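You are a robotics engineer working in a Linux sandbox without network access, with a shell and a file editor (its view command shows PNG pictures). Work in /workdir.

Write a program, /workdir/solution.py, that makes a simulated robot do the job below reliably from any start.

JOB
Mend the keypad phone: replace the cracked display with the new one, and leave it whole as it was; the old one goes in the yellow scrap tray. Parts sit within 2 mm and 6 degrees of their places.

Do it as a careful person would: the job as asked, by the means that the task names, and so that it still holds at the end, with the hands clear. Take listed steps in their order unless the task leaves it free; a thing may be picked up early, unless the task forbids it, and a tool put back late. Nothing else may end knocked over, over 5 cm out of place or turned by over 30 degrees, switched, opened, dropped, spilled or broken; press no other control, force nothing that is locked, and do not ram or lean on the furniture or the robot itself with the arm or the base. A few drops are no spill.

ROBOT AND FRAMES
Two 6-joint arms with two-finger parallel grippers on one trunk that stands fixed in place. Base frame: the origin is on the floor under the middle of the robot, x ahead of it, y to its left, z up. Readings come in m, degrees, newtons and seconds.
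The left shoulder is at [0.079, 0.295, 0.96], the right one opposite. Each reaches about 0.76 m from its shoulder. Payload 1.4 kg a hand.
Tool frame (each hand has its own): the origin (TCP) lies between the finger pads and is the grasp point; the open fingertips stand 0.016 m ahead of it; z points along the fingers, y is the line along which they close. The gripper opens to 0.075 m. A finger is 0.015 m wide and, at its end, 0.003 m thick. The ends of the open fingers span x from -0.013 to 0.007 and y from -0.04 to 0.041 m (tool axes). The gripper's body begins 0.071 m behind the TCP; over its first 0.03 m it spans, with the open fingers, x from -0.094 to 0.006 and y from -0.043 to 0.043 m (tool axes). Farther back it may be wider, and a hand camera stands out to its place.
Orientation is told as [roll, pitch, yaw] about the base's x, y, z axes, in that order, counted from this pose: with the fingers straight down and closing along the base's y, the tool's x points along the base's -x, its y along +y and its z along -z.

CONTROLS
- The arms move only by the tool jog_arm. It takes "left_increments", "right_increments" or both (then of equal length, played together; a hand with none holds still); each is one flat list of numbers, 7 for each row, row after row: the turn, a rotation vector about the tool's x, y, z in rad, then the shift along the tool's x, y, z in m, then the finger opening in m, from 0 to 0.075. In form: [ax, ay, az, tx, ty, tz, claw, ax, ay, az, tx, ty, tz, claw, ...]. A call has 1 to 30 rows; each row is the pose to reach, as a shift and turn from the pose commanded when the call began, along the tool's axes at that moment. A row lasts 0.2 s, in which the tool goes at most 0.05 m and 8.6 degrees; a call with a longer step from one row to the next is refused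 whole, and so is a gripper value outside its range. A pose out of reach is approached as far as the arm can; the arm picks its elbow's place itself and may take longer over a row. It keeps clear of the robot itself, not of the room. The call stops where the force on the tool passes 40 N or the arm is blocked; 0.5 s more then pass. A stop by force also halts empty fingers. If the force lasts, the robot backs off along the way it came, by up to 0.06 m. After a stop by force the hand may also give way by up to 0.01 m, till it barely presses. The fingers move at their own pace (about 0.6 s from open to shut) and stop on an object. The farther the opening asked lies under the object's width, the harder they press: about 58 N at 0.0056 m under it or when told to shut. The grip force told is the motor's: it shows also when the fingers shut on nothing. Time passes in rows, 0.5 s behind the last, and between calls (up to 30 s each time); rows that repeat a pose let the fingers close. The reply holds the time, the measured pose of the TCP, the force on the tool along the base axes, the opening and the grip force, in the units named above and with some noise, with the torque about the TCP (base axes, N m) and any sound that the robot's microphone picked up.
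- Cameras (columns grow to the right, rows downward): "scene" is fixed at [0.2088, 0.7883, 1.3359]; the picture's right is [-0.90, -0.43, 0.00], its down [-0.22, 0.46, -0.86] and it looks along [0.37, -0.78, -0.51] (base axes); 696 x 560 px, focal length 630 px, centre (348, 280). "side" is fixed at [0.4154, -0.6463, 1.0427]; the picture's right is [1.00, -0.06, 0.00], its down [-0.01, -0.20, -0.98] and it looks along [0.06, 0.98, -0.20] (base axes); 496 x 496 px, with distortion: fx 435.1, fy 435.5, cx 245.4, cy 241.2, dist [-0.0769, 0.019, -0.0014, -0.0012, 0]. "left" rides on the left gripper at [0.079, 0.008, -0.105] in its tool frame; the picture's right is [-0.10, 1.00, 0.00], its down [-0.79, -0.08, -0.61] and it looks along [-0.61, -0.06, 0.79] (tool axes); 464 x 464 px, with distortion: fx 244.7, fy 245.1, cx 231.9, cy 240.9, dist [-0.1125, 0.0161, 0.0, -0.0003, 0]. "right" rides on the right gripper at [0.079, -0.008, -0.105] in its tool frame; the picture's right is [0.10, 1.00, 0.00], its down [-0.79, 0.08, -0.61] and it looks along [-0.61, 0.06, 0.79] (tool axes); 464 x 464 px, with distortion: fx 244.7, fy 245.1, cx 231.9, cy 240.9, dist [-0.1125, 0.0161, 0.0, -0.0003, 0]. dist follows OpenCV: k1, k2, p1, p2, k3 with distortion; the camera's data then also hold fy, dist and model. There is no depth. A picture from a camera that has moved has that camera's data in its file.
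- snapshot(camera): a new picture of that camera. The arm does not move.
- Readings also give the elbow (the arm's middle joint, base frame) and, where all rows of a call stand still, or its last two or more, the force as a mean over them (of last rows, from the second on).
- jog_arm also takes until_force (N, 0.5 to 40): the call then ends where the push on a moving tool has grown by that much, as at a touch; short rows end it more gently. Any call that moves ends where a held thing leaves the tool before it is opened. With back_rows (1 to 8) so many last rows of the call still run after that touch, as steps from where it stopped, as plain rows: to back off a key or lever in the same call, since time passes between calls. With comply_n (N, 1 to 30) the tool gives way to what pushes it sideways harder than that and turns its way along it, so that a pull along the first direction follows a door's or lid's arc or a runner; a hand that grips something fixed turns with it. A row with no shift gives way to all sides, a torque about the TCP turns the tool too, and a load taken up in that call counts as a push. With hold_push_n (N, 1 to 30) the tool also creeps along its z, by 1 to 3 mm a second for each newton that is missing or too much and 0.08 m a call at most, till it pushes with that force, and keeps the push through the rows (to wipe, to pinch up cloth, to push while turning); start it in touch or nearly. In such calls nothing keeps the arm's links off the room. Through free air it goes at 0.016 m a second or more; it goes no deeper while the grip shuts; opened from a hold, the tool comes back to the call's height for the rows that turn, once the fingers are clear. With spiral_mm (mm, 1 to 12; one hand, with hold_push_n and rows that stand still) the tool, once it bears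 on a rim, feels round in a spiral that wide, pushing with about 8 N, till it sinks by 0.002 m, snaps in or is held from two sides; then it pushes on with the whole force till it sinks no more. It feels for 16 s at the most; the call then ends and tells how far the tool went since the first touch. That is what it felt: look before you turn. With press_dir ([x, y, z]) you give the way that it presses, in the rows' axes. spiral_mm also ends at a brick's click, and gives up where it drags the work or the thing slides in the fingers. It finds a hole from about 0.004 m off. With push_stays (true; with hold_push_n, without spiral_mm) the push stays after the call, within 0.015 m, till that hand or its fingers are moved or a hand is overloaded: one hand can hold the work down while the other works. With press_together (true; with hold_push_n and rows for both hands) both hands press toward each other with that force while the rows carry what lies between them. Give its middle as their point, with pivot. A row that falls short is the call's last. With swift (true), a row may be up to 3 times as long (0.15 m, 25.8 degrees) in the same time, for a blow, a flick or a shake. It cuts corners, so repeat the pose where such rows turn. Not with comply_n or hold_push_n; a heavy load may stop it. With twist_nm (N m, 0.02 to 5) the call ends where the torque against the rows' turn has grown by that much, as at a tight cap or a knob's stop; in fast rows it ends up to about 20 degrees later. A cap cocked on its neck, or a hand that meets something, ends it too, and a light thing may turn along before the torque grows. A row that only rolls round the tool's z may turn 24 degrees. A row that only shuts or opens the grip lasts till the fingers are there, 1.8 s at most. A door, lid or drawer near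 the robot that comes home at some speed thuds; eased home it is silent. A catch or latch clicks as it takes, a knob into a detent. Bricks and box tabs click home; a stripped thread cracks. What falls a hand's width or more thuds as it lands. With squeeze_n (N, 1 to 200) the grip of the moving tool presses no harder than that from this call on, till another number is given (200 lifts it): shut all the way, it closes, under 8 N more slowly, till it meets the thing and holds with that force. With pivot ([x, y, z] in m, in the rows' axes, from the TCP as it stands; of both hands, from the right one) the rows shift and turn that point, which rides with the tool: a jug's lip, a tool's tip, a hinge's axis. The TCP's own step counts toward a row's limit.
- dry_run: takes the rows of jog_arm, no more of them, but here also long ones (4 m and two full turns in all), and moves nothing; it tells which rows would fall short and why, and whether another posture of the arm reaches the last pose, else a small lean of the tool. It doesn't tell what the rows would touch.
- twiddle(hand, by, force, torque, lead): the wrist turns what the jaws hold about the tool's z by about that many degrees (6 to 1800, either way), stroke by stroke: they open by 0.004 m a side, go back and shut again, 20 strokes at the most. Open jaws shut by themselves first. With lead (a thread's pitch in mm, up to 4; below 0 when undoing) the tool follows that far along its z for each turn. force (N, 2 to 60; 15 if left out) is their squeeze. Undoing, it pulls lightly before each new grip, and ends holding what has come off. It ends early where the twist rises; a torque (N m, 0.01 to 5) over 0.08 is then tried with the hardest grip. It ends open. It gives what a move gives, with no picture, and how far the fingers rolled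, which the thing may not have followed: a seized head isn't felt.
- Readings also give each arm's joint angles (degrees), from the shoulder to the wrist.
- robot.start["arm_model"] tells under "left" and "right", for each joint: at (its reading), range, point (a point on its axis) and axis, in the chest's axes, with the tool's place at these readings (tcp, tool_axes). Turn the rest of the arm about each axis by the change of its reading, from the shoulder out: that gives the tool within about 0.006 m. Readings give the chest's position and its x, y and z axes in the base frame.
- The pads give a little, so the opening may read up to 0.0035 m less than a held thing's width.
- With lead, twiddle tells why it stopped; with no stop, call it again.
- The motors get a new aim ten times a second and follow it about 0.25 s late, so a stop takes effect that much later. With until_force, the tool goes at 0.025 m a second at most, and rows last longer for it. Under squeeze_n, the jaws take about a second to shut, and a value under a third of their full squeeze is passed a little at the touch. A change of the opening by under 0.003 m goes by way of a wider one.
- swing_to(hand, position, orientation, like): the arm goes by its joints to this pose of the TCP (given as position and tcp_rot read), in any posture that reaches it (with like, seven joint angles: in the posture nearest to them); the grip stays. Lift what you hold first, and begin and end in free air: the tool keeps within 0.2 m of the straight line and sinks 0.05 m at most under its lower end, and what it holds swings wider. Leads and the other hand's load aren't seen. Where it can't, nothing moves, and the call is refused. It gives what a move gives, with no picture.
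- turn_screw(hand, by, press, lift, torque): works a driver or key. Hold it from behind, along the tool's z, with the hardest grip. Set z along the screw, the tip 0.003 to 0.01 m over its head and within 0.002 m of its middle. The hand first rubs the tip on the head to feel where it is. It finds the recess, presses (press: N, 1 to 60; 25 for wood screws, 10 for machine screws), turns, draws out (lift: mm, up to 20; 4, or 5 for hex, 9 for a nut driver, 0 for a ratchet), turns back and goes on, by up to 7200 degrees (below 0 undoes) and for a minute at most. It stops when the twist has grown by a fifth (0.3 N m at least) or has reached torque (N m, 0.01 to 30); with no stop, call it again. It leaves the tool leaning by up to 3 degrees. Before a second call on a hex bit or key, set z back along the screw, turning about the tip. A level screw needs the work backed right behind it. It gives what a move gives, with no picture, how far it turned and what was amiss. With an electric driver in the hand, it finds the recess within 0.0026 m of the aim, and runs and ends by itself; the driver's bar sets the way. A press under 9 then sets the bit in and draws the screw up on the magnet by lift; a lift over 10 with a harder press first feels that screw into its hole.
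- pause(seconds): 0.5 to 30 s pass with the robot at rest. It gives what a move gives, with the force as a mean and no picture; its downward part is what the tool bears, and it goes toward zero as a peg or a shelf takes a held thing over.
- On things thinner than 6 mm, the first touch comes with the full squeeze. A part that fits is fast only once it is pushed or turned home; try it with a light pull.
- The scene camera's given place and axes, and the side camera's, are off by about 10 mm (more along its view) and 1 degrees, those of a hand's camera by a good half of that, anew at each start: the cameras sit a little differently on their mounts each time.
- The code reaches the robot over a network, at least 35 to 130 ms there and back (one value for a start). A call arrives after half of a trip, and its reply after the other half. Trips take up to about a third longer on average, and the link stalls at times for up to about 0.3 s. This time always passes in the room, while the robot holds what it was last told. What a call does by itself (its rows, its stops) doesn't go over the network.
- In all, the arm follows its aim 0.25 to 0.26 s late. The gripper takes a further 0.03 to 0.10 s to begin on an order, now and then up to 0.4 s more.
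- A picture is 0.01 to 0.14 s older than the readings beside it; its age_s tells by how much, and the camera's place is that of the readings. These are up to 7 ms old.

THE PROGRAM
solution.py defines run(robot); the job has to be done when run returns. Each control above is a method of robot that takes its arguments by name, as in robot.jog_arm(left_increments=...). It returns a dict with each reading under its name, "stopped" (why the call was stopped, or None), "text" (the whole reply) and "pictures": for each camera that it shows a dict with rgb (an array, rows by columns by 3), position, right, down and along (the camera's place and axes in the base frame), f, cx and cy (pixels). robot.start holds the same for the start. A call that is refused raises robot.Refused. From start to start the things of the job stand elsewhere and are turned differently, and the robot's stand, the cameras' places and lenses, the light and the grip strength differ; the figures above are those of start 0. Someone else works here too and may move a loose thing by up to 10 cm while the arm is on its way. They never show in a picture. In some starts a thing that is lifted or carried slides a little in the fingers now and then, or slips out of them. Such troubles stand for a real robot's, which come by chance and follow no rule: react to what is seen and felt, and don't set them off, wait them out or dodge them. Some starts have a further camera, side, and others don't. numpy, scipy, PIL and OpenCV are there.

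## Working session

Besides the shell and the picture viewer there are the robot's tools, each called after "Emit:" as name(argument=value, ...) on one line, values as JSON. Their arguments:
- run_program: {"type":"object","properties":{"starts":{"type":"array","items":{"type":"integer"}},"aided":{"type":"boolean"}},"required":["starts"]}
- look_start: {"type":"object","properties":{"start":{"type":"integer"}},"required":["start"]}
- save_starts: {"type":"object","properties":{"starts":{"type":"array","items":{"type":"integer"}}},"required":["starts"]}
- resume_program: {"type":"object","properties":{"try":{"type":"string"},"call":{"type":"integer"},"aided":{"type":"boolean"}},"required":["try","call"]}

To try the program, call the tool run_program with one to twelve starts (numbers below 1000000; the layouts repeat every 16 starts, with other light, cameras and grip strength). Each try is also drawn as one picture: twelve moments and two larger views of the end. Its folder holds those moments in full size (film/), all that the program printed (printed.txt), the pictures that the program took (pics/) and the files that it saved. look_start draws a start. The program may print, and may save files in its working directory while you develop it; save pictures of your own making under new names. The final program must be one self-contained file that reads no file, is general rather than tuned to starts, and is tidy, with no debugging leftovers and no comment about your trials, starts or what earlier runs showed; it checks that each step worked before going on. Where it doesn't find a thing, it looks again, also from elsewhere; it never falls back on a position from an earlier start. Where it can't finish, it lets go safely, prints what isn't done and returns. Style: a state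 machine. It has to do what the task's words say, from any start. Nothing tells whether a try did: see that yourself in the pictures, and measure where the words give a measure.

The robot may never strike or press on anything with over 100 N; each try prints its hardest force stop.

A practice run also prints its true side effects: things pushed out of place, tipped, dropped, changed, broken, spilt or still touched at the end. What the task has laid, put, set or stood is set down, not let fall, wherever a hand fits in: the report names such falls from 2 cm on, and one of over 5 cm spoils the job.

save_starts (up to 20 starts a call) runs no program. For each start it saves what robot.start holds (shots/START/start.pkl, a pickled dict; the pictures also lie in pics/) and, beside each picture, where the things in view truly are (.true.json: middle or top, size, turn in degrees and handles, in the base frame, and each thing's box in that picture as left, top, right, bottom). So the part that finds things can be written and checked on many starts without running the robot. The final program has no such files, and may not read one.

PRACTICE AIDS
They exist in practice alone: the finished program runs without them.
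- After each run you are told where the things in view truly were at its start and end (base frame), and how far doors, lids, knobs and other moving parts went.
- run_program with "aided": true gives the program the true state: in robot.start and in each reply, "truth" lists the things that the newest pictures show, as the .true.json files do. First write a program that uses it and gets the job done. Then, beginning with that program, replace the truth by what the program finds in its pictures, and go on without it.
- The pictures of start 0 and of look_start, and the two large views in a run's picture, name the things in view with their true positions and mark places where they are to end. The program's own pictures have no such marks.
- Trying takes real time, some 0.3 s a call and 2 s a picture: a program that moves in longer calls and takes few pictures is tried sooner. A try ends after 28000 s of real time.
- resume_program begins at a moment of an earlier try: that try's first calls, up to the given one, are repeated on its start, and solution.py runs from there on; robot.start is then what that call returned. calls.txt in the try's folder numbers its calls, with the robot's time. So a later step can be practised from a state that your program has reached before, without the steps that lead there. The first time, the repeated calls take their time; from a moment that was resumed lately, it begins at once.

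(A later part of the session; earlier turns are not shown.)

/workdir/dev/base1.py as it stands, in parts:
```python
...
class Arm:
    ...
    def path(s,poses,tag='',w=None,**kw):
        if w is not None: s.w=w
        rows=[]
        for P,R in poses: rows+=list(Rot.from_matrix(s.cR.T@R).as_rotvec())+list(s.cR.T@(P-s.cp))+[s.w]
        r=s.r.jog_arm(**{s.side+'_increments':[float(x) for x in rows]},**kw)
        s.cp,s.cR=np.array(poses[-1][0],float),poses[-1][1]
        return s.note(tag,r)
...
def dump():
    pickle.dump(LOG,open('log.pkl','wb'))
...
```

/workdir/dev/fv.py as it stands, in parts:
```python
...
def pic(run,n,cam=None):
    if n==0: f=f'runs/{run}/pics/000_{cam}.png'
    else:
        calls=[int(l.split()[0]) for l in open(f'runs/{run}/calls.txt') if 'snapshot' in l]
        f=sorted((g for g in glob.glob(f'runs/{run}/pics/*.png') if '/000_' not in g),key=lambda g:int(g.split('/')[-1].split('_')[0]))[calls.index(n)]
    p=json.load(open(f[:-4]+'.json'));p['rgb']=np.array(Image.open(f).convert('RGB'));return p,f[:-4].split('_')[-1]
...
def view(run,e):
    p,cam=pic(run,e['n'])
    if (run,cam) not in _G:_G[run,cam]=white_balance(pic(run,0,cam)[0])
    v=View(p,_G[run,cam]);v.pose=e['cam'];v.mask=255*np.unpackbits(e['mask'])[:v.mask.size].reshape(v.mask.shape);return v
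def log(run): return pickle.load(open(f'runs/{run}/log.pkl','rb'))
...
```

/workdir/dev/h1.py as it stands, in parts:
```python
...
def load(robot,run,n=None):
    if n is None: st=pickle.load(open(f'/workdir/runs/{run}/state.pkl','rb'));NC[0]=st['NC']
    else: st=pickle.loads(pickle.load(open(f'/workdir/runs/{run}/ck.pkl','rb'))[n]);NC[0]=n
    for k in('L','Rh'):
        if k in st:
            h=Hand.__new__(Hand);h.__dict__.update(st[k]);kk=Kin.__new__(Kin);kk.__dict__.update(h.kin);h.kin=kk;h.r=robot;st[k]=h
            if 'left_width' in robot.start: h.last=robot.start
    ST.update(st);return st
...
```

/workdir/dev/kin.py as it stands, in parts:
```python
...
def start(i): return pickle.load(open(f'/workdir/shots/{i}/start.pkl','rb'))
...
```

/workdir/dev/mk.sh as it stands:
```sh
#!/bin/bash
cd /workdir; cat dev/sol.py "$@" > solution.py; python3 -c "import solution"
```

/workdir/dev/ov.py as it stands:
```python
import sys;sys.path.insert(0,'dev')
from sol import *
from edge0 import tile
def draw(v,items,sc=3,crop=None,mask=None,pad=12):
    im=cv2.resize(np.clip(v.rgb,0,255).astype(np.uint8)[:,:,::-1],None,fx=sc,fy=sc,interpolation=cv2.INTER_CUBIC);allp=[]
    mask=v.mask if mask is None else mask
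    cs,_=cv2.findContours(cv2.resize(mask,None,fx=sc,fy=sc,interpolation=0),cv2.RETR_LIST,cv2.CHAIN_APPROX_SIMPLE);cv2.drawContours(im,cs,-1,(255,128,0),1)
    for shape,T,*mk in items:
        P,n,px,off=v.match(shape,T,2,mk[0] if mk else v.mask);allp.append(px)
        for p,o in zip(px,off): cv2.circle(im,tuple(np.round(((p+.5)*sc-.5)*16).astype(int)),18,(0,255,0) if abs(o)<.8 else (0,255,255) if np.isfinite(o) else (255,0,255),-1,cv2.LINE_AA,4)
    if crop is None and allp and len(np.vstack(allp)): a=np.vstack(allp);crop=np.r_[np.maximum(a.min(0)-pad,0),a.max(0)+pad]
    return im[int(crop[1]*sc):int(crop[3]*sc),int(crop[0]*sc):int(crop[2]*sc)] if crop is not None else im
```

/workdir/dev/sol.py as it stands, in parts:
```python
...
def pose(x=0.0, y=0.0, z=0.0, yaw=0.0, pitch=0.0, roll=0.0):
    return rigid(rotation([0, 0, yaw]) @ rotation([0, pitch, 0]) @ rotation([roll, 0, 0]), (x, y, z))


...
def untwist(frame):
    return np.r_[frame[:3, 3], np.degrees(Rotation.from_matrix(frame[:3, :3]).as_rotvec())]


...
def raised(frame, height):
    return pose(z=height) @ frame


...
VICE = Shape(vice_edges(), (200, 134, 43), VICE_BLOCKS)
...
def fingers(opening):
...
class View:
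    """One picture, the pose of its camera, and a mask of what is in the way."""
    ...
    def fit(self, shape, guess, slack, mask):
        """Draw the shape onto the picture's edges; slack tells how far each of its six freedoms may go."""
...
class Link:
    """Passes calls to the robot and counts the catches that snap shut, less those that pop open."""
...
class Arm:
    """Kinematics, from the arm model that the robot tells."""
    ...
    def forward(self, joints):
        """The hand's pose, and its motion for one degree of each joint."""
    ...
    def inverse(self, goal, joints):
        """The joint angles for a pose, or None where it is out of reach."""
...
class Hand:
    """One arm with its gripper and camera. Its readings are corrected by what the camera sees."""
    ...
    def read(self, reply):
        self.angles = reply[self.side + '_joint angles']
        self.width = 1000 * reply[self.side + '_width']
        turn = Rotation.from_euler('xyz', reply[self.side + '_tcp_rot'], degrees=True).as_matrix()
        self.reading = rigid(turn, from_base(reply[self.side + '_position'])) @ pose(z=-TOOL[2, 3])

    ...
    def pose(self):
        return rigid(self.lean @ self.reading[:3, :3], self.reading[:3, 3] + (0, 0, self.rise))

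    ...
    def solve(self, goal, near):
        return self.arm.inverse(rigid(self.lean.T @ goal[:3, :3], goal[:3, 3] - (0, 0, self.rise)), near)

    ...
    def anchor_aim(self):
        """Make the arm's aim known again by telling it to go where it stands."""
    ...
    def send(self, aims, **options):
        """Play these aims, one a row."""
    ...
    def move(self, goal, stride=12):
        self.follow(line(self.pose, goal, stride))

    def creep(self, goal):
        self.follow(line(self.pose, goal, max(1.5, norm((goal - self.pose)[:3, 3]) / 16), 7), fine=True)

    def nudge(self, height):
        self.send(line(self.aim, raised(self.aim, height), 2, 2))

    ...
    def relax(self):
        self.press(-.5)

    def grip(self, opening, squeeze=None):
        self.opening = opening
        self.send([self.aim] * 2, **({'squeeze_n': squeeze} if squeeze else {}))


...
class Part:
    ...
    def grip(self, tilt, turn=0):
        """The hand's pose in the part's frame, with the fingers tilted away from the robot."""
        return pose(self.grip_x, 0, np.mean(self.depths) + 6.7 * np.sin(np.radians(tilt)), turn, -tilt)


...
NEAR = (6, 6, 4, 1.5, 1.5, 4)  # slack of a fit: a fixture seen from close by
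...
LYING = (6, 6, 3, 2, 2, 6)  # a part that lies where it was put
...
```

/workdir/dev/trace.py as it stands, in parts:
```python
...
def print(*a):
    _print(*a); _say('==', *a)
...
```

```bash
cd /workdir && cat > dev/mv2.py <<'EOF'
import sys,glob,pickle;sys.path.insert(0,'dev')
from sol import *
from kin import start
np.set_printoptions(precision=2,suppress=True,linewidth=200)
R=[]
for r in sys.argv[1:]:
    i=int(r.split('start')[1])%16;st=start(i);arms={s:Arm(st,s) for s in('left','right')}
    for e in pickle.load(open(f'runs/{r}/log.pkl','rb')):
        if e['kind']=='move' and e['qa'] is not None and e['qg'] is not None and 'withdraw' not in e['who']:
            a=arms[e['side']];T,J=a.forward(e['q']);e['run']=r;e['r']=norm(T[:2,3]-a.points[0,:2]);e['J']=J;e['T']=T;R.append(e)
pickle.dump(R,open('/tmp/moves.pkl','wb'))
q=np.array([e['q'] for e in R]);d=np.array([e['qg']-e['q0'] for e in R]);lag=np.array([e['qa']-e['q'] for e in R]);r=np.array([e['r'] for e in R]);cr=np.array(['creep' in e['who'] for e in R]);run=np.array([e['run'] for e in R])
ok=np.array(['push' not in e['who'] and 'lift' not in e['who'] for e in R])
print(len(R))
for j in(1,2,3):
    print('joint',j)
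    for lo,hi in((200,350),(350,400),(400,440),(440,480),(480,520),(520,700)):
        o=[]
        for sg in(1,-1):
            for a,b in((.4,1.2),(1.2,3),(3,99)):
                m=ok&(r>lo)&(r<=hi)&(sg*d[:,j]>a)&(sg*d[:,j]<=b)
                o.append(f'{lag[m,j].mean():5.2f}±{lag[m,j].std():.2f}({m.sum():2d})' if m.sum()>1 else ' '*14)
        print('  r',lo,hi,*o)
EOF
python3 dev/mv2.py 021_start3 022_start3 022_start1 023_start0 023_start4 023_start5 023_start13 023_start9 023_start2
```

```text
654
joint 1
  r 200 350  0.43±0.02( 2)  0.47±0.11( 5)  0.51±0.23( 3)                -0.72±0.21( 3) -0.04±0.80(10)
  r 350 400  0.53±0.08( 8)  0.81±0.23(20)  0.67±0.24(16) -0.68±0.18( 5) -0.81±0.20( 9) -0.62±0.52(24)
  r 400 440  0.64±0.19(36)  0.76±0.20(38)  0.71±0.21(20) -0.97±0.18(58) -0.95±0.22(19) -0.33±0.62(10)
  r 440 480  0.76±0.20(10)  0.80±0.24(30)  0.90±0.33(15) -0.79±0.28(21) -0.69±0.54(22) -0.43±0.53( 3)
  r 480 520  0.76±0.25(19)  0.77±0.34( 8)  0.68±0.45(14) -0.76±0.28(11) -0.45±0.76( 7) -1.00±0.28( 4)
  r 520 700  0.58±0.25(14)  0.80±0.25(13)  0.69±0.30(13) -0.84±0.22( 8) -0.92±0.20(17) -0.60±0.73( 4)
joint 2
  r 200 350  0.53±0.02( 2)  0.49±0.28( 6) -0.13±0.55( 8) -0.35±0.30( 3) -0.29±0.20( 3)               
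  r 350 400  0.13±0.24(10)  0.39±0.25(18)  0.30±0.49(17) -0.47±0.26( 8) -0.47±0.19(18) -0.53±0.47( 6)
  r 400 440  0.41±0.30(44)  0.38±0.35(33)  0.14±0.55(16) -0.36±0.28(53) -0.29±0.36(27) -0.43±0.46(16)
  r 440 480  0.02±0.41(11)  0.10±0.56(21)  0.18±0.55(15) -0.28±0.32(10) -0.63±0.51(25) -0.76±0.60(25)
  r 480 520  0.00±0.48(13)  0.52±0.23(11)  0.18±0.37( 8) -0.63±0.30( 5) -0.56±0.53( 7) -0.73±0.92(25)
  r 520 700  0.26±0.36( 5)  0.38±0.28(10)  0.20±0.59(15) -0.24±0.23( 4) -0.60±0.55(12) -0.53±0.53(24)
joint 3
  r 200 350                 0.27±0.22( 3)  0.17±0.02( 2)                -0.60±0.20( 4) -0.19±0.35(14)
  r 350 400  0.33±0.08( 4)  0.24±0.14( 9)  0.30±0.21(16)  0.18±0.09( 3) -0.24±0.27(19) -0.35±0.32(34)
  r 400 440  0.34±0.10( 3)  0.16±0.23(59)  0.23±0.25(25) -0.57±0.31(32) -0.42±0.30(59) -0.22±0.34(37)
  r 440 480  0.16±0.32(11)  0.44±0.40(12)  0.39±0.33(32) -0.08±0.19( 6) -0.17±0.24(20) -0.25±0.46(30)
  r 480 520  0.04±0.18( 2)  0.40±0.44( 7)  0.42±0.48(22) -0.17±0.05( 2) -0.20±0.35(20) -0.39±0.52(19)
  r 520 700  0.14±0.07( 3)  0.64±0.50( 5)  0.36±0.35(24) -0.49±0.19( 2) -0.34±0.37(14) -0.37±0.41(26)
```

```bash
cd /workdir && python3 - <<'EOF'
import pickle,numpy as np
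np.set_printoptions(precision=2,suppress=True,linewidth=200)
R=pickle.load(open('/tmp/moves.pkl','rb'))
for e in R:
    if e['run']=='023_start4' and e['n']>70:
        print(e['n'],e['who'][:14].ljust(14),e['rows'],'q',e['q'][1:4].round(0),'d',(e['qg']-e['q0'])[:5],'lag',(e['qa']-e['q'])[:5],'err',(e['q']-e['qg'])[1:4])
print(R[-1]['J'][2],R[-1]['J'][0])
EOF
```

```text
71 lift.move      12 q [58. 53. 52.] d [-0.   -1.29 -3.06  4.35  0.  ] lag [-0.06 -1.02 -0.78  0.46 -0.08] err [ 0.42  0.43 -0.06]
72 carry.travel   10 q [67. 43. 39.] d [ 12.65   8.17 -10.   -13.36  -5.61] lag [ 0.02  0.46  0.13  0.06 -0.51] err [ 0.14 -0.48 -0.46]
74 carry.travel   2 q [67. 44. 32.] d [ 1.06  0.17  1.97 -7.69 -0.13] lag [ 0.06  0.09  0.5  -0.76 -0.17] err [ 0.51 -0.15  0.36]
76 set_down.creep 12 q [66. 54. 18.] d [  0.06  -1.68   8.84 -13.07  -0.54] lag [-0.07 -0.95  0.19 -0.36 -0.21] err [ 0.35  0.16 -0.04]
78 set_down.creep 16 q [68. 52. 16.] d [-2.23  2.2  -1.58 -1.96 -1.31] lag [-0.13  1.11 -0.26  0.33 -0.18] err [-0.51 -0.08 -0.73]
81 let_go.move    5 q [66. 50. 19.] d [-0.   -1.86 -1.44  3.3   0.  ] lag [-0.   -0.83 -0.52  0.6   0.07] err [ 0.23  0.17 -0.2 ]
83 approach.trave 10 q [61. 49. 48.] d [10.76 -4.55 -0.89 29.08 20.04] lag [ 0.27  0.63 -0.38  0.24  0.47] err [-0.03  0.03  0.16]
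85 approach.trave 2 q [62. 46. 56.] d [-0.3   0.01 -2.32  7.14 -7.84] lag [-0.16  0.23  0.53 -0.02 -0.56] err [ 0.23 -0.88  0.42]
87 grasp.creep    17 q [63. 50. 51.] d [-0.19  1.66  3.71 -4.56 -0.05] lag [-0.11  1.15 -0.25  0.33  0.17] err [-0.55  0.6  -0.73]
89 travel.move    2 q [62. 48. 54.] d [ 0.   -0.83 -2.25  3.07  0.  ] lag [-0.1  -0.78 -0.72  0.19  0.04] err [0.18 0.38 0.2 ]
90 approach.trave 1 q [62. 46. 56.] d [-0.11 -0.01 -2.64  2.43  0.53] lag [-0.03  0.16 -1.05  0.86  0.5 ] err [-0.17  0.7  -0.46]
92 grasp.creep    17 q [63. 49. 52.] d [ 0.05  1.22  3.56 -5.08  0.34] lag [-0.23  0.58  0.92 -0.84 -0.16] err [ 0.02 -0.57  0.44]
94 grasp.creep    10 q [64. 51. 49.] d [-0.16  0.97  1.24 -2.08 -0.61] lag [-0.12  0.8  -0.26  0.02 -0.12] err [-0.2   0.61 -0.41]
101 travel.move    3 q [62. 48. 55.] d [-0.   -1.58 -3.67  5.25 -0.  ] lag [-0.03 -0.69 -1.13  0.71 -0.01] err [ 0.08  0.79 -0.32]
102 approach.trave 1 q [62. 45. 57.] d [-0.08  0.52 -3.8   2.85 -0.03] lag [-0.15  1.17 -1.36  0.84 -0.07] err [-0.57  1.01 -0.44]
104 grasp.creep    16 q [63. 52. 50.] d [-0.31  0.09  6.45 -6.22  0.53] lag [-0.25  0.21 -0.52  0.27 -0.01] err [ 0.39  0.87 -0.67]
106 travel.move    3 q [62. 49. 55.] d [ 0.   -1.53 -3.39  4.92 -0.  ] lag [ 0.   -1.12 -0.4   0.22  0.04] err [0.52 0.06 0.18]
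107 approach.trave 1 q [61. 48. 56.] d [-0.43 -0.67 -1.46  0.58 -0.05] lag [-0.4  -0.78 -0.24  0.15 -0.13] err [ 0.18 -0.11  0.25]
109 grasp.creep    16 q [62. 53. 50.] d [-0.36  1.05  4.19 -5.59 -0.06] lag [-0.01  0.18 -0.3   0.09  0.04] err [ 0.42  0.65 -0.49]
111 travel.move    3 q [61. 50. 55.] d [ 0.   -1.43 -3.14  4.57 -0.  ] lag [ 0.09 -0.85 -1.17  0.79  0.06] err [ 0.25  0.83 -0.39]
112 approach.trave 1 q [61. 48. 56.] d [ 0.14 -0.42 -2.2   1.15 -0.02] lag [ 0.18 -0.6  -0.01  0.05 -0.08] err [ 0.   -0.34  0.35]
114 grasp.creep    17 q [62. 52. 50.] d [ 0.13  1.41  3.77 -5.21 -0.01] lag [ 0.02  1.08 -0.48  0.25 -0.15] err [-0.48  0.83 -0.65]
116 grasp.creep    9 q [63. 53. 49.] d [-0.06  1.3   0.32 -1.27 -0.39] lag [-0.08  0.62 -0.17 -0.01 -0.25] err [-0.02  0.48 -0.39]
[-0.   -6.38 -3.47  0.51 -0.42  0.02] [-3.62 -2.43 -5.55 -3.92  1.54  0.04]
```

```bash
cd /workdir && cat > dev/say.sh <<'EOF'
#!/bin/bash
# say.sh RUN from to
awk -v a=$2 -v b=$3 '/^[0-9]+ /{n=$1} /^ +[0-9]+ [A-Z]/{n=$1} n>=a && n<=b' /workdir/runs/$1/say.txt | sed -e 's/grip \[.*rise/rise/' -e 's/  */ /g' -e 's/\[ /[/g' -e 's/ \]/]/g' | cut -c1-150
EOF
chmod +x dev/say.sh; dev/say.sh 023_start9 26 92 | grep -v -E "travel|VICE|== (plan|appr)"
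```

```text
 27 FRAME reach 20 OK 182/182 d [0.2 -0.2 1. -0. 1.1 -0.2] 0.1
 hand in part [16.2 0.3 39.7 -0.7 -3.5 0.4] rise 1.0 lean [-0.4 -0.9 -0.]
== grasp display frame
28 l grasp.creep t 49.9 [506.1 153.8 51.1 -0.1 -3.9 -1.3] err [-0.1 1.3 1.1] lag [1.7 0.7 7.4] F [1.0, 0.0, 1.1] w 52.5 el 53
 29 FRAME reach 0 OK 181/182 d [0.1 -0.2 0.5 -0.2 0.4 0.] 0.0
 hand in part [16.8 1.1 15.7 -0.1 -4.5 0.5] rise 0.6 lean [-0.4 -1.5 -0.]
30 l grasp.creep t 52.3 [509.7 152.3 42.1 -0.3 -4.6 -1.6] err [2.7 -0.1 2.6] lag [1.1 0.3 6.2] F [-4.2, 1.2, 0.2] w 52.5 el 52
 31 FRAME reach 0 OK 180/182 d [0.1 0.1 0.6 -0.2 0.6 -0.1] 0.0
 hand in part [20. 0. 6.9 -0.4 -4.3 0.1] rise 0.6 lean [-0.5 -1.2 -0.]
32 l grasp.nudge t 53.6 [511.4 152.1 40.6 -0.5 -4.7 -1.6] lag [2.8 0.1 8.7] F [-1.2, 0.2, 1.6] w 52.5 el 52
33 l grasp.nudge t 54.6 [511.1 152. 37. -0.5 -4.7 -1.6] lag [2.5 0. 7.8] F [0.2, -0.5, 1.4] w 52.5 el 52
34 l relax.press t 55.9 [510.5 153.4 37. -0.4 -4.3 -1.4] lag [-1.1 1.7 -1.6] F [2.8, -1.1, -1.5] w 52.5 el 52
35 l grasp.grip t 57.3 [511. 153.7 35.3 -0.4 -4.6 -1.5] lag [-0.7 2. -3.3] F [-0.6, -0.2, 0.1] w 43.9 el 52
 36 FRAME reach 0 OK 159/162 d [0.1 -0.2 0.8 -0.1 0.3 -0.1] 0.0
 hand in part [21.1 -0.3 0. -0.2 -4.8 0.] rise 0.4 lean [-0.3 -1.4 -0.]
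37 l grasp.grip t 58.7 [510.3 153.2 36.3 -0.1 -4.6 -1.5] lag [-1.3 1.5 -2.1] F [-2.3, 0.3, -0.4] w 52.7 el 52
 40 FRAME reach 20 OK 179/182 d [0.1 0. 0.8 -0.1 0.9 0.1] 0.1
 hand in part [17.7 1.3 34.2 0.1 -3.4 0.3] rise -0.4 lean [-0.3 -1. -0.]
== grasp display frame
41 l grasp.creep t 64.6 [506.7 154. 49.1 0.1 -3.7 -1.7] err [-0.8 0.2 -0.9] lag [1. -0.3 5.3] F [-2.9, 1.1, 0.2] w 52.7 el 51
 42 FRAME reach 0 OK 180/182 d [0.1 -0.3 0.5 0.1 0.2 0.1] 0.0
 hand in part [17.3 1.3 15. 0.2 -4.4 0.1] rise 0.3 lean [-0.3 -1.7 -0.]
43 l grasp.creep t 67.0 [510.9 152.3 42. -0.2 -4.8 -1.7] err [3.8 -0.7 2.6] lag [2.1 -0.3 6.2] F [-1.2, 1.3, 2.3] w 52.7 el 51
 44 FRAME reach 0 OK 179/182 d [0.1 0. 0.7 -0.2 0.6 -0.1] 0.0
 hand in part [21.3 -0.4 7.2 -0.5 -4.3 -0.1] rise 0.5 lean [-0.6 -1.2 -0.]
45 l grasp.nudge t 68.4 [511.7 153. 40.1 -0.5 -4.5 -1.6] lag [2.9 0.4 8.4] F [-0.2, 1.4, 1.5] w 52.7 el 51
46 l grasp.nudge t 69.4 [509.9 153.3 36.5 -0.4 -4.2 -1.6] lag [1.1 0.7 6.9] F [-1.9, 0.6, 1.1] w 52.7 el 52
47 l relax.press t 70.6 [509.1 152.7 35.9 -0.4 -4.1 -1.7] lag [-1.3 -0.4 -2.2] F [-3.8, 0.9, 0.1] w 52.7 el 52
48 l grasp.grip t 72.0 [508.9 153.4 35.7 -0.5 -4. -1.6] lag [-1.4 0.3 -2.4] F [-1.7, 0.7, -0.3] w 43.8 el 52
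 49 FRAME reach 0 OK 160/162 d [0.1 -0.1 0.7 -0.1 0.4 -0.1] 0.0
 hand in part [19.1 -0.1 0.4 -0.4 -4.2 -0.] rise 0.2 lean [-0.5 -1.3 -0.]
50 l grasp.grip t 73.4 [508.2 153.9 34.6 -0.2 -4. -1.6] lag [-2.2 0.9 -3.2] F [0.7, -0.8, -0.9] w 52.6 el 52
 53 FRAME reach 20 OK 181/182 d [0.3 -0.1 0.7 -0.1 0.8 0.] 0.1
 hand in part [16.1 1.8 32.5 0.1 -3.1 0.4] rise 0.0 lean [-0.5 -1. -0.]
== grasp display frame
54 l grasp.creep t 79.2 [507.8 153.4 51.8 -0.1 -4. -1.5] err [1.1 1. 1.8] lag [2.9 0.4 8.] F [-1.2, 0.1, 0.7] w 52.6 el 51
 55 FRAME reach 0 OK 179/182 d [0.1 -0.1 0.6 -0.1 0.5 -0.] 0.0
 hand in part [18.5 0.7 17.2 -0. -4.4 0.3] rise 0.5 lean [-0.5 -1.5 -0.]
56 l grasp.creep t 81.8 [509.1 153.6 39.7 0. -4.3 -1.5] err [1.9 1. 0.3] lag [3.8 0.4 6.5] F [-0.2, -0.2, 0.7] w 52.6 el 51
 57 FRAME reach 0 OK 179/182 d [0.1 -0. 0.5 -0.2 0.4 0.1] 0.0
 hand in part [19.5 0.8 4.8 0.2 -4.2 0.3] rise 0.2 lean [-0.4 -1.4 -0.]
58 l grasp.nudge t 83.0 [507. 154.2 36.1 0.2 -4. -1.5] lag [1.6 1. 5.] F [0.8, -0.6, 0.7] w 52.6 el 52
59 l relax.press t 84.0 [506.4 155.1 35. 0.3 -3.9 -1.5] lag [-1.1 1. -2.7] F [-1.3, 0.9, -0.8] w 52.6 el 52
60 l grasp.grip t 85.4 [506.5 153.3 35. 0. -4. -1.3] lag [-1. -0.7 -2.7] F [2.3, -0.7, 0.2] w 45.8 el 53
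 61 FRAME reach 0 OK 165/167 d [0.2 -0.1 0.4 -0.2 0.1 0.] 0.0
 hand in part [16.4 -1.1 -0.5 -0.1 -4.2 0.3] rise -0.0 lean [-0.5 -1.6 -0.]
62 l grasp.grip t 86.6 [506.4 152.5 34.8 -0.2 -4.2 -1.3] lag [-1.1 -1.5 -2.6] F [-0.2, -0.9, -0.1] w 53.1 el 53
 65 FRAME reach 20 OK 181/182 d [0.3 0.2 0.9 -0.3 0.7 -0.] 0.1
 hand in part [15. 1.3 33.3 -0. -2.8 -0.3] rise 0.4 lean [-0.7 -1.1 -0.]
== grasp display frame
66 l grasp.creep t 92.4 [507.5 154.4 50.6 -0.1 -4.2 -1.7] err [0.1 0.3 0.7] lag [1.9 -0.2 6.9] F [1.6, -1.1, 0.2] w 53.1 el 52
 67 FRAME reach 0 OK 181/182 d [0.1 -0.1 0.6 -0.1 0.4 -0.] 0.0
 hand in part [18.1 1.8 15.7 0. -4.4 0.1] rise 0.5 lean [-0.5 -1.4 -0.]
68 l grasp.creep t 94.9 [511.2 152. 42.9 -0.2 -4.9 -1.5] err [4.3 -0.4 3.4] lag [2.7 -0.1 7.] F [3.2, -0.4, 0.8] w 53.1 el 51
 69 FRAME reach 0 OK 179/182 d [0.1 -0.3 0.5 0.1 0.3 -0.] 0.0
 hand in part [21.8 -0.6 7. 0. -4.9 0.3] rise 0.8 lean [-0.2 -1.6 -0.]
70 l grasp.nudge t 96.2 [511.7 151.7 40. -0. -5.2 -1.5] lag [3.2 -0.4 8.] F [-0.1, 0.2, 1.7] w 53.1 el 51
71 l grasp.nudge t 97.3 [511.6 151.8 38.2 -0. -5.1 -1.5] lag [3.1 -0.3 8.2] F [1.3, -0.7, 0.5] w 53.1 el 52
72 l relax.press t 98.6 [510.7 152.4 39.4 0.1 -4.8 -1.5] lag [-1.4 0.8 -0.4] F [-3.3, 1.1, -1.1] w 53.1 el 51
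73 l grasp.grip t 104.4 [511.6 152.1 37.3 0.3 -5.2 -1.4] lag [-0.5 0.5 -2.5] F [2.4, -0.7, -0.5] w 40.6 el 52
 74 FRAME reach 0 OK 154/159 d [-0.1 -0.6 1.1 0.3 0.7 0.] 0.0
 hand in part [21.9 -1.7 1.9 0.2 -5. 0.1] rise 0.2 lean [-0.3 -1.4 -0.]
== lift display frame
75 l lift.move t 107.6 [510.7 152. 38.3 0.3 -4.8 -1.4] err [-0.7 -0.1 -22.6] lag [-2.2 0.4 -29.] F [6.5, -1.8, -9.7] w 40.6 el 52
 !! 76 jog_arm ['heard: pop'] None
76 l lift.nudge t 109.4 [510.9 152.3 38.6 0.4 -4.6 -1.3] lag [-2. 0.6 -38.7] F [-0.9, -1.4, -15.4] w 40.9 el 50
77 l lift.nudge t 111.0 [510.8 151.9 38.8 0.7 -4.2 -1.3] lag [-2.1 0.3 -48.5] F [-6.7, 1.5, -16.9] w 40.9 el 49
 !! 78 jog_arm ['heard: snap'] None
78 l lift.nudge t 112.6 [511.3 152.1 39.4 1. -3.7 -1.2] lag [-1.6 0.5 -57.9] F [-5.0, 0.7, -18.9] w 40.7 el 47
 !! 79 jog_arm ['heard: pop'] None
79 l lift.nudge t 114.3 [511.9 152.6 40.1 1.3 -3.2 -1.1] lag [-1. 1. -67.1] F [-6.4, 1.6, -22.3] w 40.7 el 45
80 l relax.press t 118.3 [513.3 152.7 47.8 1. -3.9 -1.1] lag [1. 0.3 6.] F [-1.5, 0.3, 0.8] w 39.1 el 45
81 l let_go.grip t 119.5 [512.6 152.6 46.4 1.1 -3.6 -1.1] lag [0.3 0.1 4.6] F [-5.3, 1.8, 0.3] w 53.3 el 45
82 l let_go.move t 121.1 [510.2 153.1 64. 1.3 -3.1 -1.1] err [-2.4 0.5 -4.3] lag [-3.7 1. -10.7] F [-1.2, -0.1, -1.7] w 53.3 el 42
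 84 FRAME reach 20 OK 181/182 d [-1.5 -0.6 -8.8 -1.3 -0.5 -0.9] 0.1
 hand in part [18.7 1.2 31.4 -0.6 -7.5 0.2] rise 1.0 lean [-0.7 -0.9 -0.]
== grasp display frame
85 l grasp.creep t 125.4 [508.8 153.7 60.1 0.5 -7. -1.2] err [-0.2 0.2 -1.3] lag [1.4 -0.4 5.] F [2.2, 0.4, 0.8] w 53.3 el 57
 86 FRAME reach 0 FAIL 102/182 d [5.4 -0.5 -7.5 -0.4 -2.6 -0.6] 0.0
 hand in part [18.1 1.1 14.4 -0.3 -8.1 0.3] rise 1.1 lean [-0.7 -1. -0.]
== search display frame
 88 FRAME reach 120 OK 180/182 d [-1.5 -1.1 37.1 -0.2 -0.2 -1.] 2.7
 hand in part [-28.8 -1.5 72.4 0.7 -10.8 2.4] rise 2.1 lean [-0.3 -1.9 -0.]
 seat error [-0.1 -0.2 2.1 -0.2 -0.2 -0.1]
 90 FRAME reach 20 OK 182/182 d [0.5 -0.2 1.7 -0.4 0.3 -0.4] 0.1
 hand in part [16.9 -1.2 36.6 -0. -3.2 -0.7] rise 0.7 lean [-0.2 -1. -0.]
== grasp display frame
91 l grasp.creep t 135.5 [506.5 154.9 49.8 -0.1 -4. -1.6] err [-0.5 0.5 -0.2] lag [1.3 0. 6.1] F [-4.9, 0.9, 0.8] w 53.6 el 53
 92 FRAME reach 0 OK 182/182 d [0.4 -0.2 1.4 -0.4 -0.4 -0.4] 0.0
 hand in part [16.7 0.8 15.1 -0.2 -4.6 -0.1] rise 1.1 lean [-0.4 -1.7 -0.]
```

```bash
cd /workdir && dev/say.sh 023_start9 240 304 | grep -v -E "travel|VICE|== (plan|appr)"; echo; grep -A4 "== inspect" runs/023_start13/say.txt | cut -c1-120
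```

```text
240 l relax.press t 365.9 [403.4 413.8 12.2 -0.2 1.2 13.1] lag [-1.4 -0.7 -0.9] F [-2.6, -1.1, -0.2] w 66.1 el 93
241 l grasp.grip t 367.6 [402.9 413.6 12.7 -0.2 1.3 13.1] lag [-2. -0.9 -0.4] F [-1.2, -0.6, -0.4] w 47.4 el 93
 242 RIBBED_MAT reach 0 OK 95/109 d [0.3 -0.6 0.2 -0. -0. -0.1] 0.0
 242 COVER reach 0 OK 117/118 d [-1.2 -0.5 0.8 -0.6 0.2 -0.] 0.0
 hand in part [-1.8 -0.1 2.3 0.6 0.3 -0.2] rise -2.2 lean [0.7 -1. -0.]
== lift cover
243 l lift.move t 370.2 [400.7 411.8 34.5 -0.3 2. 13.] err [-2.3 -1.1 -2.3] lag [-4.2 -2.4 -7.3] F [0.1, -0.4, -1.9] w 47.4 el 91
== carry cover
 246 COVER reach 0 OK 116/117 d [-0.4 0. 0.2 0.2 0.2 0.1] 0.0
 held [-1.4 -0.1 2.1 0.4 0.1 -0.3]
== seat cover
247 l seat.creep t 378.4 [487.5 152.8 47.6 0.2 -0.1 -1.8] err [0.2 1. 1.6] lag [2.1 0.4 7.6] F [-1.7, 1.6, 1.6] w 47.4 el 53
 248 COVER reach 0 OK 112/117 d [0. -0. 0.1 0.1 0. 0.] 0.0
 held [-1.4 -0. 2. 0.3 0.1 -0.3]
 seat error [-0.5 0.2 12.1 -0.1 -0.4 0.2]
== push_home cover
 seat error [-0.5 0.2 12.1 -0.1 -0.4 0.2]
249 l push_home.creep t 381.1 [488.1 153.3 38. 0.2 0. -1.7] err [0.5 0.6 3.] lag [-1.1 1.1 6.7] F [-4.4, 0.9, 0.8] w 47.4 el 52
 !! 250 jog_arm ['heard: snap'] None
250 l push_home.press t 384.4 [487.9 153.4 36.3 0.3 0.1 -1.7] lag [2.8 -2.4 19.8] F [2.6, -0.8, 5.3] w 47.4 el 53
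251 l relax.press t 386.2 [487.8 153.5 37.1 0.2 0.2 -1.7] lag [-0.3 0.2 -0.7] F [1.9, -0.9, 1.1] w 47.4 el 52
252 l let_go.grip t 387.4 [487.8 153.5 37.1 0.2 0.2 -1.7] lag [-0.3 0.2 -0.7] F [1.9, -0.7, 0.3] w 66.2 el 52
253 l let_go.move t 389.2 [484. 154.7 61.2 0.3 0.6 -1.7] err [-3.8 1.1 -1.8] lag [-5.3 1.7 -7.9] F [1.3, -0.4, -1.8] w 66.2 el 51
== inspect cover
 254 COVER reach 0 OK 139/142 d [-0.4 -0.7 -0.4 0.1 0.7 -0.1] 0.0
 hand in part [-5.8 1.3 26.2 0.5 -0.2 -0.2] rise 0.2 lean [-0.3 -1.5 -0.]
 seat error [-0.3 0.1 1.7 0. 0.8 0.1]
 256 COVER reach 20 OK 140/142 d [0.2 0.1 -0.1 -0. 0.6 0.1] 0.1
 hand in part [-1.5 -0.7 41. 0. -0.3 -0.1] rise 0.2 lean [-0.2 -1. -0.]
== grasp cover
257 l grasp.creep t 394.8 [489.8 153.2 50.9 -0.1 0.9 -1.4] err [0.9 -0.9 0.8] lag [2.6 -1.5 6.9] F [-3.3, 1.4, 1.6] w 66.2 el 49
 258 COVER reach 0 OK 140/142 d [-0.1 0.1 -0.4 -0. -0.5 0.1] 0.0
 hand in part [0.6 1. 16.7 -0.1 -0.5 0.2] rise 0.0 lean [-0.3 -1.5 -0.]
259 l grasp.creep t 397.2 [491.4 153.1 40.8 -0.3 0.4 -1.3] err [2.2 -0. 1.6] lag [2.7 -0.2 6.7] F [-0.9, 0.4, 0.9] w 66.2 el 49
 260 COVER reach 0 OK 139/142 d [0.1 0. -0.5 -0.3 0.2 -0.2] 0.0
 hand in part [2. 0.6 6.7 -0.1 -0.4 0.3] rise -0.5 lean [-0.4 -1.2 -0.]
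261 l grasp.nudge t 398.5 [492. 152.7 37.3 -0.5 0.5 -1.4] lag [3.2 -0.7 6.9] F [-0.6, 0.1, 1.7] w 66.2 el 50
262 l relax.press t 399.7 [492. 153.2 36.7 -0.5 0.7 -1.3] lag [-0.1 0.7 -2.2] F [2.4, -0.9, -0.1] w 66.2 el 49
263 l grasp.grip t 401.3 [491.2 153.6 35.2 -0.6 0.8 -1.2] lag [-0.9 1.1 -3.7] F [-5.4, 1.3, 0.1] w 47.6 el 50
 264 COVER reach 0 OK 113/117 d [-0.2 -0.5 0.2 0.2 -0.5 0.1] 0.0
 hand in part [2.1 -0.1 1.2 -0.1 -0.4 0.2] rise -0.6 lean [-0.1 -1.8 -0.]
265 l grasp.grip t 402.7 [492.2 152.3 38.2 -0.3 0. -1.3] lag [0.1 -0.2 -0.6] F [-2.6, 1.2, 0.7] w 66.2 el 49
 268 COVER reach 20 OK 140/142 d [0.3 0.4 0.3 -0.2 1. -0.1] 0.2
 hand in part [-2.5 1.2 36. 0.1 0.6 0.2] rise -0.6 lean [-0.4 -0.8 -0.]
== grasp cover
269 l grasp.creep t 408.9 [488.6 153.5 49.9 -0.4 1.7 -1.3] err [-0.3 0.7 0.2] lag [1.5 0.1 6.3] F [-2.0, 0.6, 1.3] w 66.2 el 48
 270 COVER reach 0 OK 140/142 d [-0.1 0.1 -0.2 0.2 -0.3 0.1] 0.0
 hand in part [-0.9 0.8 16.3 -0.1 0.1 0.3] rise -0.2 lean [-0.3 -1.2 -0.]
271 l grasp.creep t 411.4 [488.6 153. 39. -0.1 1.3 -1.4] err [-0.5 0.3 0.] lag [1.4 -0.3 6.1] F [-2.8, 1.1, 1.5] w 66.2 el 49
 272 COVER reach 0 OK 138/142 d [-0.1 -0.3 -0. -0.1 -0.5 0.] 0.1
 hand in part [-0.5 1. 5.4 0.3 0.2 0.2] rise 0.1 lean [-0.2 -1.6 -0.]
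273 l grasp.nudge t 412.7 [488. 154.2 36.7 0.2 1.3 -1.3] lag [0.8 0.9 5.4] F [0.4, -0.3, 1.5] w 66.2 el 49
274 l relax.press t 413.7 [487.6 155.3 37.1 0.3 1.4 -1.2] lag [-0.5 1.3 -1.2] F [-0.8, 0.6, 0.0] w 66.2 el 49
275 l grasp.grip t 415.1 [487.8 153.8 37.6 -0. 1.3 -1.1] lag [-0.3 -0.2 -0.7] F [4.1, -1.8, -0.2] w 47.4 el 49
 276 COVER reach 0 OK 115/118 d [-0.1 0.2 0. -0. 0.1 -0.1] 0.0
 hand in part [-1.8 -0.1 2.6 -0.1 0.7 0.3] rise -0.6 lean [-0.5 -1.5 -0.]
== lift cover
 !! 277 jog_arm ['heard: pop'] None
277 l lift.move t 417.8 [484.7 154.1 56.6 -0.2 2. -1.1] err [-3.1 0.1 -4.] lag [-4.6 0.7 -10.1] F [2.2, -0.3, -1.4] w 47.4 el 47
== carry cover
 280 COVER reach 0 OK 116/118 d [-0.5 0. 0.3 -0. -0.2 0.] 0.0
 held [-1.3 -0.1 2.3 -0.1 0.9 0.3]
== seat cover
281 l seat.creep t 422.8 [487.9 152.6 45.7 -0.3 0.9 -1.2] err [0.2 0.4 -0.6] lag [2. -0.2 5.5] F [-6.4, 1.8, 0.8] w 47.4 el 50
 282 COVER reach 0 OK 113/118 d [-0. -0. 0. 0.2 0. 0.] 0.0
 held [-1.3 -0.1 2.2 -0.2 0.8 0.2]
 seat error [0.1 0.2 10.5 0.2 -0.2 0.2]
== push_home cover
 seat error [0.1 0.2 10.5 0.2 -0.2 0.2]
283 l push_home.creep t 425.2 [488.6 153.3 39.5 -0.3 0.7 -1.2] err [1. 0.7 4.3] lag [3. 0. 10.3] F [-5.2, 1.4, 1.7] w 47.4 el 51
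284 l push_home.press t 428.3 [488.6 153.9 37. -0.3 0.6 -1.1] lag [2.4 -2.1 19.2] F [-7.3, 2.4, 5.9] w 47.4 el 51
 seat error [1. 1.3 1.8 -0.1 -0.3 0.3]
 !! 285 jog_arm ['heard: pop'] None
285 l push_home.press t 431.9 [488.5 154. 35.9 -0.2 0.3 -1.1] lag [5.5 -5.2 39.] F [-2.8, 0.4, 10.7] w 47.4 el 52
 seat error [0.9 1.4 0.7 0. -0.6 0.3]
286 l push_home.press t 435.4 [488.6 154.3 35.3 -0.2 -0. -1.2] lag [10.3 -7.9 57.6] F [-1.2, 0.6, 18.3] w 47.4 el 53
 seat error [1. 1.7 0.1 0. -0.9 0.2]
287 l push_home.press t 438.8 [488.4 154.8 34.4 -0.1 -0. -1.1] lag [15.9 -10.9 75.1] F [-2.1, -0.3, 24.4] w 47.4 el 53
 seat error [0.8 2.2 -0.8 0.1 -0.9 0.3]
288 l push_home.press t 442.2 [488.2 154.9 33.1 -0.1 -0.2 -1.1] lag [20.7 -14. 89.4] F [-2.7, 0.8, 30.3] w 47.4 el 54
 seat error [0.5 2.3 -2.1 0.1 -1.1 0.3]
 !! 289 jog_arm ['heard: snap'] None
289 l relax.press t 447.6 [488.7 154. 37. -0.5 -0.6 -1.2] lag [0.3 -0.7 2.4] F [-1.2, 0.0, -0.1] w 47.4 el 55
 290 COVER reach 0 OK 111/116 d [-0.2 -0. 0.6 0.3 3.4 0.1] 0.0
 held [-1.1 -0.1 1.5 -0.5 -2.6 0.2]
 seat error [-0.1 0.1 2.4 -0.1 1.9 0.2]
== the cover catches on its way down
== recover cover
291 l recover.grip t 448.9 [488.7 154. 37.1 -0.6 -0.7 -1.2] lag [0.3 -0.7 2.4] F [-1.3, 1.3, 0.1] w 47.4 el 55
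== carry cover
 294 COVER reach 0 OK 115/115 d [-0.2 0.1 0.4 -0.1 0.2 -0.] 0.0
 held [-0.9 -0.1 1.1 -0.4 -2.9 0.2]
== seat cover
295 l seat.creep t 454.2 [488.8 152.4 45.5 -0.5 -2.9 -1.4] err [0.8 0.5 0.4] lag [2.7 -0.1 6.5] F [0.5, 1.0, 1.4] w 47.4 el 59
 296 COVER reach 0 OK 109/115 d [-0. 0. 0.1 0.2 -0. 0.] 0.0
 held [-0.9 -0.2 1. -0.6 -2.8 0.2]
 seat error [0.4 0.3 11.7 0.4 -0.3 0.2]
== push_home cover
 seat error [0.4 0.3 11.7 0.4 -0.3 0.2]
297 l push_home.creep t 456.6 [487.7 152.3 37.9 -0.5 -3. -1.3] err [-0.2 0. 3.9] lag [1.8 -0.6 9.9] F [1.5, -1.7, 3.9] w 47.4 el 60
 !! 298 jog_arm ['heard: snap'] None
298 l push_home.press t 459.8 [487.6 153.3 35. -0.3 -3. -1.3] lag [5.7 -2.5 18.1] F [-1.8, 0.2, 4.8] w 47.4 el 60
299 l relax.press t 461.7 [487.7 152.9 35.5 -0.4 -3.1 -1.4] lag [-0.4 -0.1 -1.] F [-1.8, 0.5, -0.2] w 47.4 el 61
300 l let_go.grip t 462.9 [487.9 152.8 35.9 -0.4 -3.1 -1.4] lag [-0.2 -0.2 -0.6] F [-0.5, 0.0, -0.6] w 66.3 el 61
301 l let_go.move t 464.8 [484.7 153.8 59.1 -0.2 -2.5 -1.4] err [-3.2 0.9 -3.9] lag [-4.7 1.5 -9.9] F [0.6, 0.5, -1.7] w 66.3 el 58
== inspect cover
 302 COVER reach 0 OK 135/142 d [-0. -0.7 -0.2 0.2 0.8 -0.1] 0.0
 hand in part [-4.7 1.1 24.6 -0.5 -2.7 0.2] rise 0.5 lean [-0.1 -1.4 -0.]
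 seat error [-0.3 -0. 1.3 0.4 0.6 0.1]
== advance cover
== finish 
303 l withdraw.move t 465.8 [482.5 153.6 62.5 -0.1 -1.8 -1.5] err [-1.9 -0.4 -0.5] lag [-3.4 0.2 -6.4] F [5.0, -2.0, -1.0] w 66.3 el 58

== inspect new display
      103 VICE reach 0 OK 145/146 d [ 0.9 -0.2  0.9  0.  -0.  -0.1] 0.1
      103 DISPLAY reach 0 OK 118/118 d [-0.9  0.8  1.2  0.2 -0.9  0.2] 0.0
      hand in part [ -3.6  -2.2  20.1  -0.6 -10.3   0.3] grip [  0.    0.    3.7   0.  -12.    0. ] rise -1.6 lean [ 1.5
      seat error [-0.9 -0.2  2.2  0.5  0.1  0.2]
--
== inspect new display
      160 VICE reach 0 OK 145/147 d [-0.3  0.6  0.5 -0.  -0.1  0.1] 0.0
      160 DISPLAY reach 0 OK 118/118 d [ 0.7 -0.8  0.2 -0.  -0.6 -0. ] 0.0
      hand in part [ -3.5  -1.6  22.7  -0.8 -10.6   1.4] grip [  0.    0.    3.7   0.  -12.    0. ] rise -1.6 lean [ 1.5
      seat error [-0.6 -0.1  0.8  0.3  0.   0.2]
--
== inspect display frame
      189 VICE reach 0 OK 116/118 d [ 0.8  0.9  0.3 -0.1 -0.2  0. ] 0.0
      189 FRAME reach 0 OK 182/182 d [ 0.  -0.8  0.9  0.5 -0.3  0.1] 0.0
      hand in part [ 17.5   1.7  24.7  -0.3 -11.    0.7] grip [ 18.    0.    3.9   0.  -12.    0. ] rise -1.3 lean [-1.1
      seat error [-0.  -0.1  0.2  0.4 -0.2  0.2]
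--
== inspect cover
      211 VICE reach 0 OK 136/138 d [ 0.3 -0.1  0.7  0.  -0.3 -0.1] 0.0
      211 COVER reach 0 OK 139/142 d [0.6 0.3 0.  0.1 0.1 0.2] 0.0
      hand in part [-1.6  1.2 25.1 -1.  -7.5  0.2] grip [ 0.   0.   4.4  0.  -8.   0. ] rise -1.4 lean [-1.2 -1.1  0. ]
      seat error [-0.3  0.1  0.5 -0.1  0.1 -0.2]
```

```bash
cd /workdir && cat > dev/x1.py <<'EOF'

# ======== experiment
np.set_printoptions(precision=2, suppress=True, linewidth=220)
def run(robot):
    link = Link(robot); h = Hand(link, 'left'); h.anchor_aim()
    f = open('say.txt', 'w')
    def show(tag):
        q = h.joints; qa = h.arm.inverse(h.aim, q)
        print(tag.ljust(8), link.t, h.reading[:3, 3].round(1), 'lag', (h.reading - h.aim)[:3, 3].round(1), 'dq', (q - Q)[:5], 'qlag', (qa - q)[:5], link.F, link.T, file=f)
    oc = link.call
    def call(name, **k):
        r = oc(name, **k); link.t = r['time_s']; link.F = r['left_wrist_force']; link.T = r['left_ft_torque']; return r
    link.call = call
    P = pose(510, 150, 85, 0, -4); Q = h.solve(P, h.joints)
    for k in range(4):
        h.move(raised(P, 36), 22); h.creep(raised(P, 12)); show('creep12'); h.creep(P); show('creep')
        if k % 2 == 0:
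            for i in range(4): h.read(link.call('pause', seconds=.5)); show('pause')
        else:
            for i in range(4): h.send([h.aim]); show('hold')
        h.nudge(-3); show('nudge')
        for i in range(2): h.read(link.call('pause', seconds=.5)); show('pause')
        h.relax(); show('relax')
        for i in range(3): h.read(link.call('pause', seconds=.5)); show('pause')
        for i in range(3): h.send([h.aim]); show('hold')
        for i in range(2):
            h.grip(33); show('close'); h.grip(53); show('open')
        h.read(link.call('pause', seconds=5)); show('pause5')
    f.close()
EOF
dev/mk.sh dev/x1.py; cat > dev/g1.py <<'EOF'
"""part-vs-vice height for seated parts under different gammas"""
from fv import *
import sys
from kin import start
def conv(v,g):
    v.rgb=(190*(np.maximum(v.rgb,0)/190)**g).astype(np.float32);return v
SEAT={'COVER':pose(0,0,33),'FRAME':pose(0,0,35),'DISPLAY':pose(26,0,35)}
for run in sys.argv[1:]:
    L=[e for e in log(run) if e['kind']=='fit'];pairs=[]
    for a,b in zip(L,L[1:]):
        if a['n']==b['n'] and a['name']=='VICE' and b['name'] in SEAT and a['ok'] and b['ok'] and b['slack'][0]==6 and b['shown']>110:
            rel=inv(inv(b['cam'])@np.eye(4))  # unused
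            E=inv(inv(a['cam'])@a['pose']@SEAT[b['name']])@inv(b['cam'])@b['pose']
            if norm(E[:3,3])<3.5: pairs.append((a,b))
    print(run,len(pairs))
    for g in(1,1.5,2.2):
        out={k:[] for k in SEAT}
        for a,b in pairs[:24]:
            va,vb=conv(view(run,a),g),conv(view(run,b),g)
            A=va.fit(VICE,a['pose'],NEAR,va.mask);B=vb.fit(getattr(sol,b['name']),b['pose'],LYING,vb.mask)
            out[b['name']].append(np.r_[untwist(inv(inv(a['cam'])@A.pose@SEAT[b['name']])@inv(b['cam'])@B.pose)[[0,2,4]],B.matched/B.shown*10,A.matched/A.shown*10])
        p,_=pic(run,0,'left');i=int(run.split('start')[1]);st=start(i%16)
        class F:pass
        F.start=st;lk=Link(F);h=Hand(lk,'left');v=conv(View(st['pictures']['left'],lk.gains['left']),g)
        s=v.fit(fingers(h.width),v.pose@inv(h.mount),(10,10,10,.6,.6,.6),v.mask)
        print('  g',g,*[f'{k} {np.mean(v,0)}' for k,v in out.items() if v],'tips',(inv(h.reading)@s.pose)[:3,3],s.matched)
EOF
python3 dev/g1.py 022_start3 022_start1 023_start0 023_start4 023_start5 023_start13 023_start9 023_start2
```

```text
022_start3 17
  g 1 COVER [-0.1  0.4  0.4  9.9  9.7] FRAME [-0.   0.1  0.2  9.9  9.9] DISPLAY [-0.4  1.3  0.4  9.8  9.9] tips [-1.8  7.  -1. ] 90
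  g 1.5 COVER [-0.  -0.2  0.2  9.7  9.5] FRAME [-0.1 -0.2  0.3  9.8  9.9] DISPLAY [-0.4  0.9  0.5  9.9  9.9] tips [-1.8  7.  -1.4] 90
  g 2.2 COVER [ 0.3 -1.   0.2  8.   9.3] FRAME [-0.1 -0.5  0.6  8.9  9.2] DISPLAY [-0.4  0.5  0.4  9.2  9.2] tips [-1.9  7.  -1.9] 91
022_start1 26
  g 1 COVER [ 0.3 -1.  -0.3  9.7  9. ] FRAME [ 0.2 -0.5 -0.3  9.8  9.1] DISPLAY [-0.2  0.3 -0.3  9.9  9.3] tips [-3.2  0.7  2.9] 92
  g 1.5 COVER [ 0.1 -1.5 -0.3  9.3  9. ] FRAME [-0.  -1.1 -0.   9.8  8.8] DISPLAY [-0.4 -0.1 -0.5  9.3  8.6] tips [-3.2  0.7  2.8] 92
  g 2.2 COVER [ 0.1 -1.7 -0.4  8.   8.7] FRAME [-0.1 -1.5  0.2  9.1  8.6] DISPLAY [-0.3 -1.2 -0.4  9.1  8. ] tips [-3.3  0.7  2.5] 90
023_start0 8
  g 1 COVER [-0.7  0.4  0.1  9.8  9.6] FRAME [-0.2  0.4 -0.1  9.9  9.9] tips [ 0.7 -1.7 -8.1] 91
  g 1.5 COVER [-0.3  0.1 -0.3  9.8  9.5] FRAME [-0.2  0.1 -0.   9.8 10. ] tips [ 0.6 -1.7 -8.6] 91
  g 2.2 COVER [ 0.3 -0.4 -0.6  8.   9. ] FRAME [-0.2 -0.3  0.1  9.2  9.3] tips [ 0.6 -1.8 -9.1] 91
023_start4 15
  g 1 COVER [-0.3  0.1 -0.1  9.9 10. ] FRAME [ 0.1 -0.2 -0.1  9.9  9.9] DISPLAY [-0.7  1.  -0.2 10.   9.9] tips [ 2.4  0.7 -3.4] 92
  g 1.5 COVER [-0.4 -0.  -0.5  9.7  9.8] FRAME [ 0.  -0.5 -0.2  9.9  9.7] DISPLAY [-0.8  0.7 -0.3 10.   9.9] tips [ 2.4  0.7 -3.6] 92
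  g 2.2 COVER [-0.3 -0.4 -0.7  7.7  9.3] FRAME [ 0.1 -1.2 -0.1  9.2  9.1] DISPLAY [-0.7  0.1 -0.3  9.3  8.8] tips [ 2.3  0.7 -3.9] 92
023_start5 16
  g 1 COVER [ 0.1 -0.3 -0.1  9.7  9.7] FRAME [ 0.2 -0.4 -0.1  9.9  9.9] tips [10.3  6.1 -8.7] 92
  g 1.5 COVER [-0.1 -0.4 -0.3  9.5  9.5] FRAME [ 0.2 -0.7 -0.1  9.8  9.5] tips [10.2  6.1 -9. ] 92
  g 2.2 COVER [-0.1 -0.6 -0.5  8.3  8.6] FRAME [ 0.2 -1.2  0.1  9.4  9. ] tips [10.2  6.1 -9.2] 92
023_start13 33
  g 1 COVER [-0.3  0.4 -0.   9.8  9.9] FRAME [-0.   0.2 -0.1 10.   9.9] DISPLAY [-0.6  1.5 -0.2  9.9  9.9] tips [2.  1.1 3.8] 92
  g 1.5 COVER [-0.1 -0.2 -0.4  9.7  9.6] FRAME [-0.1 -0.2 -0.2  9.9  9.7] DISPLAY [-0.6  1.  -0.3 10.   9.7] tips [2.  1.1 3.5] 92
  g 2.2 COVER [ 0.4 -1.  -0.8  8.1  8.9] FRAME [-0.  -0.8 -0.1  9.2  9.1] DISPLAY [-0.5  0.2 -0.3  9.3  8.3] tips [1.9 1.1 3. ] 92
023_start9 40
  g 1 COVER [0.2 0.7 1.5 9.7 9.2] FRAME [0.2 0.9 0.4 9.9 8.8] tips [ 3.1 -4.8 -0.4] 90
  g 1.5 COVER [-0.5  1.6  1.4  9.5  8.3] FRAME [-0.1  1.2  1.   9.9  8. ] tips [ 3.1 -4.8 -0.6] 90
  g 2.2 COVER [-0.8  2.   1.3  7.5  7.8] FRAME [-0.2  1.3  1.4  9.1  7.3] tips [ 3.  -4.8 -0.9] 89
023_start2 14
  g 1 COVER [-0.2  0.5  0.5  9.6  9.2] FRAME [0.2 0.1 0.1 9.9 9.2] DISPLAY [-0.2  0.6  0.2  9.9  9.2] tips [-1.5  6.   8.9] 92
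  g 1.5 COVER [-0.6  0.4  0.2  9.   8.5] FRAME [ 0.  -0.1  0.5  9.7  8.2] DISPLAY [-0.3  0.4  0.4  9.2  8.6] tips [-1.5  6.   8.7] 92
  g 2.2 COVER [-0.7  0.6  0.2  7.2  7.9] FRAME [-0.1 -0.3  0.7  8.8  8.1] DISPLAY [-0.2  0.3  0.5  9.2  8. ] tips [-1.6  6.   8.4] 92
```

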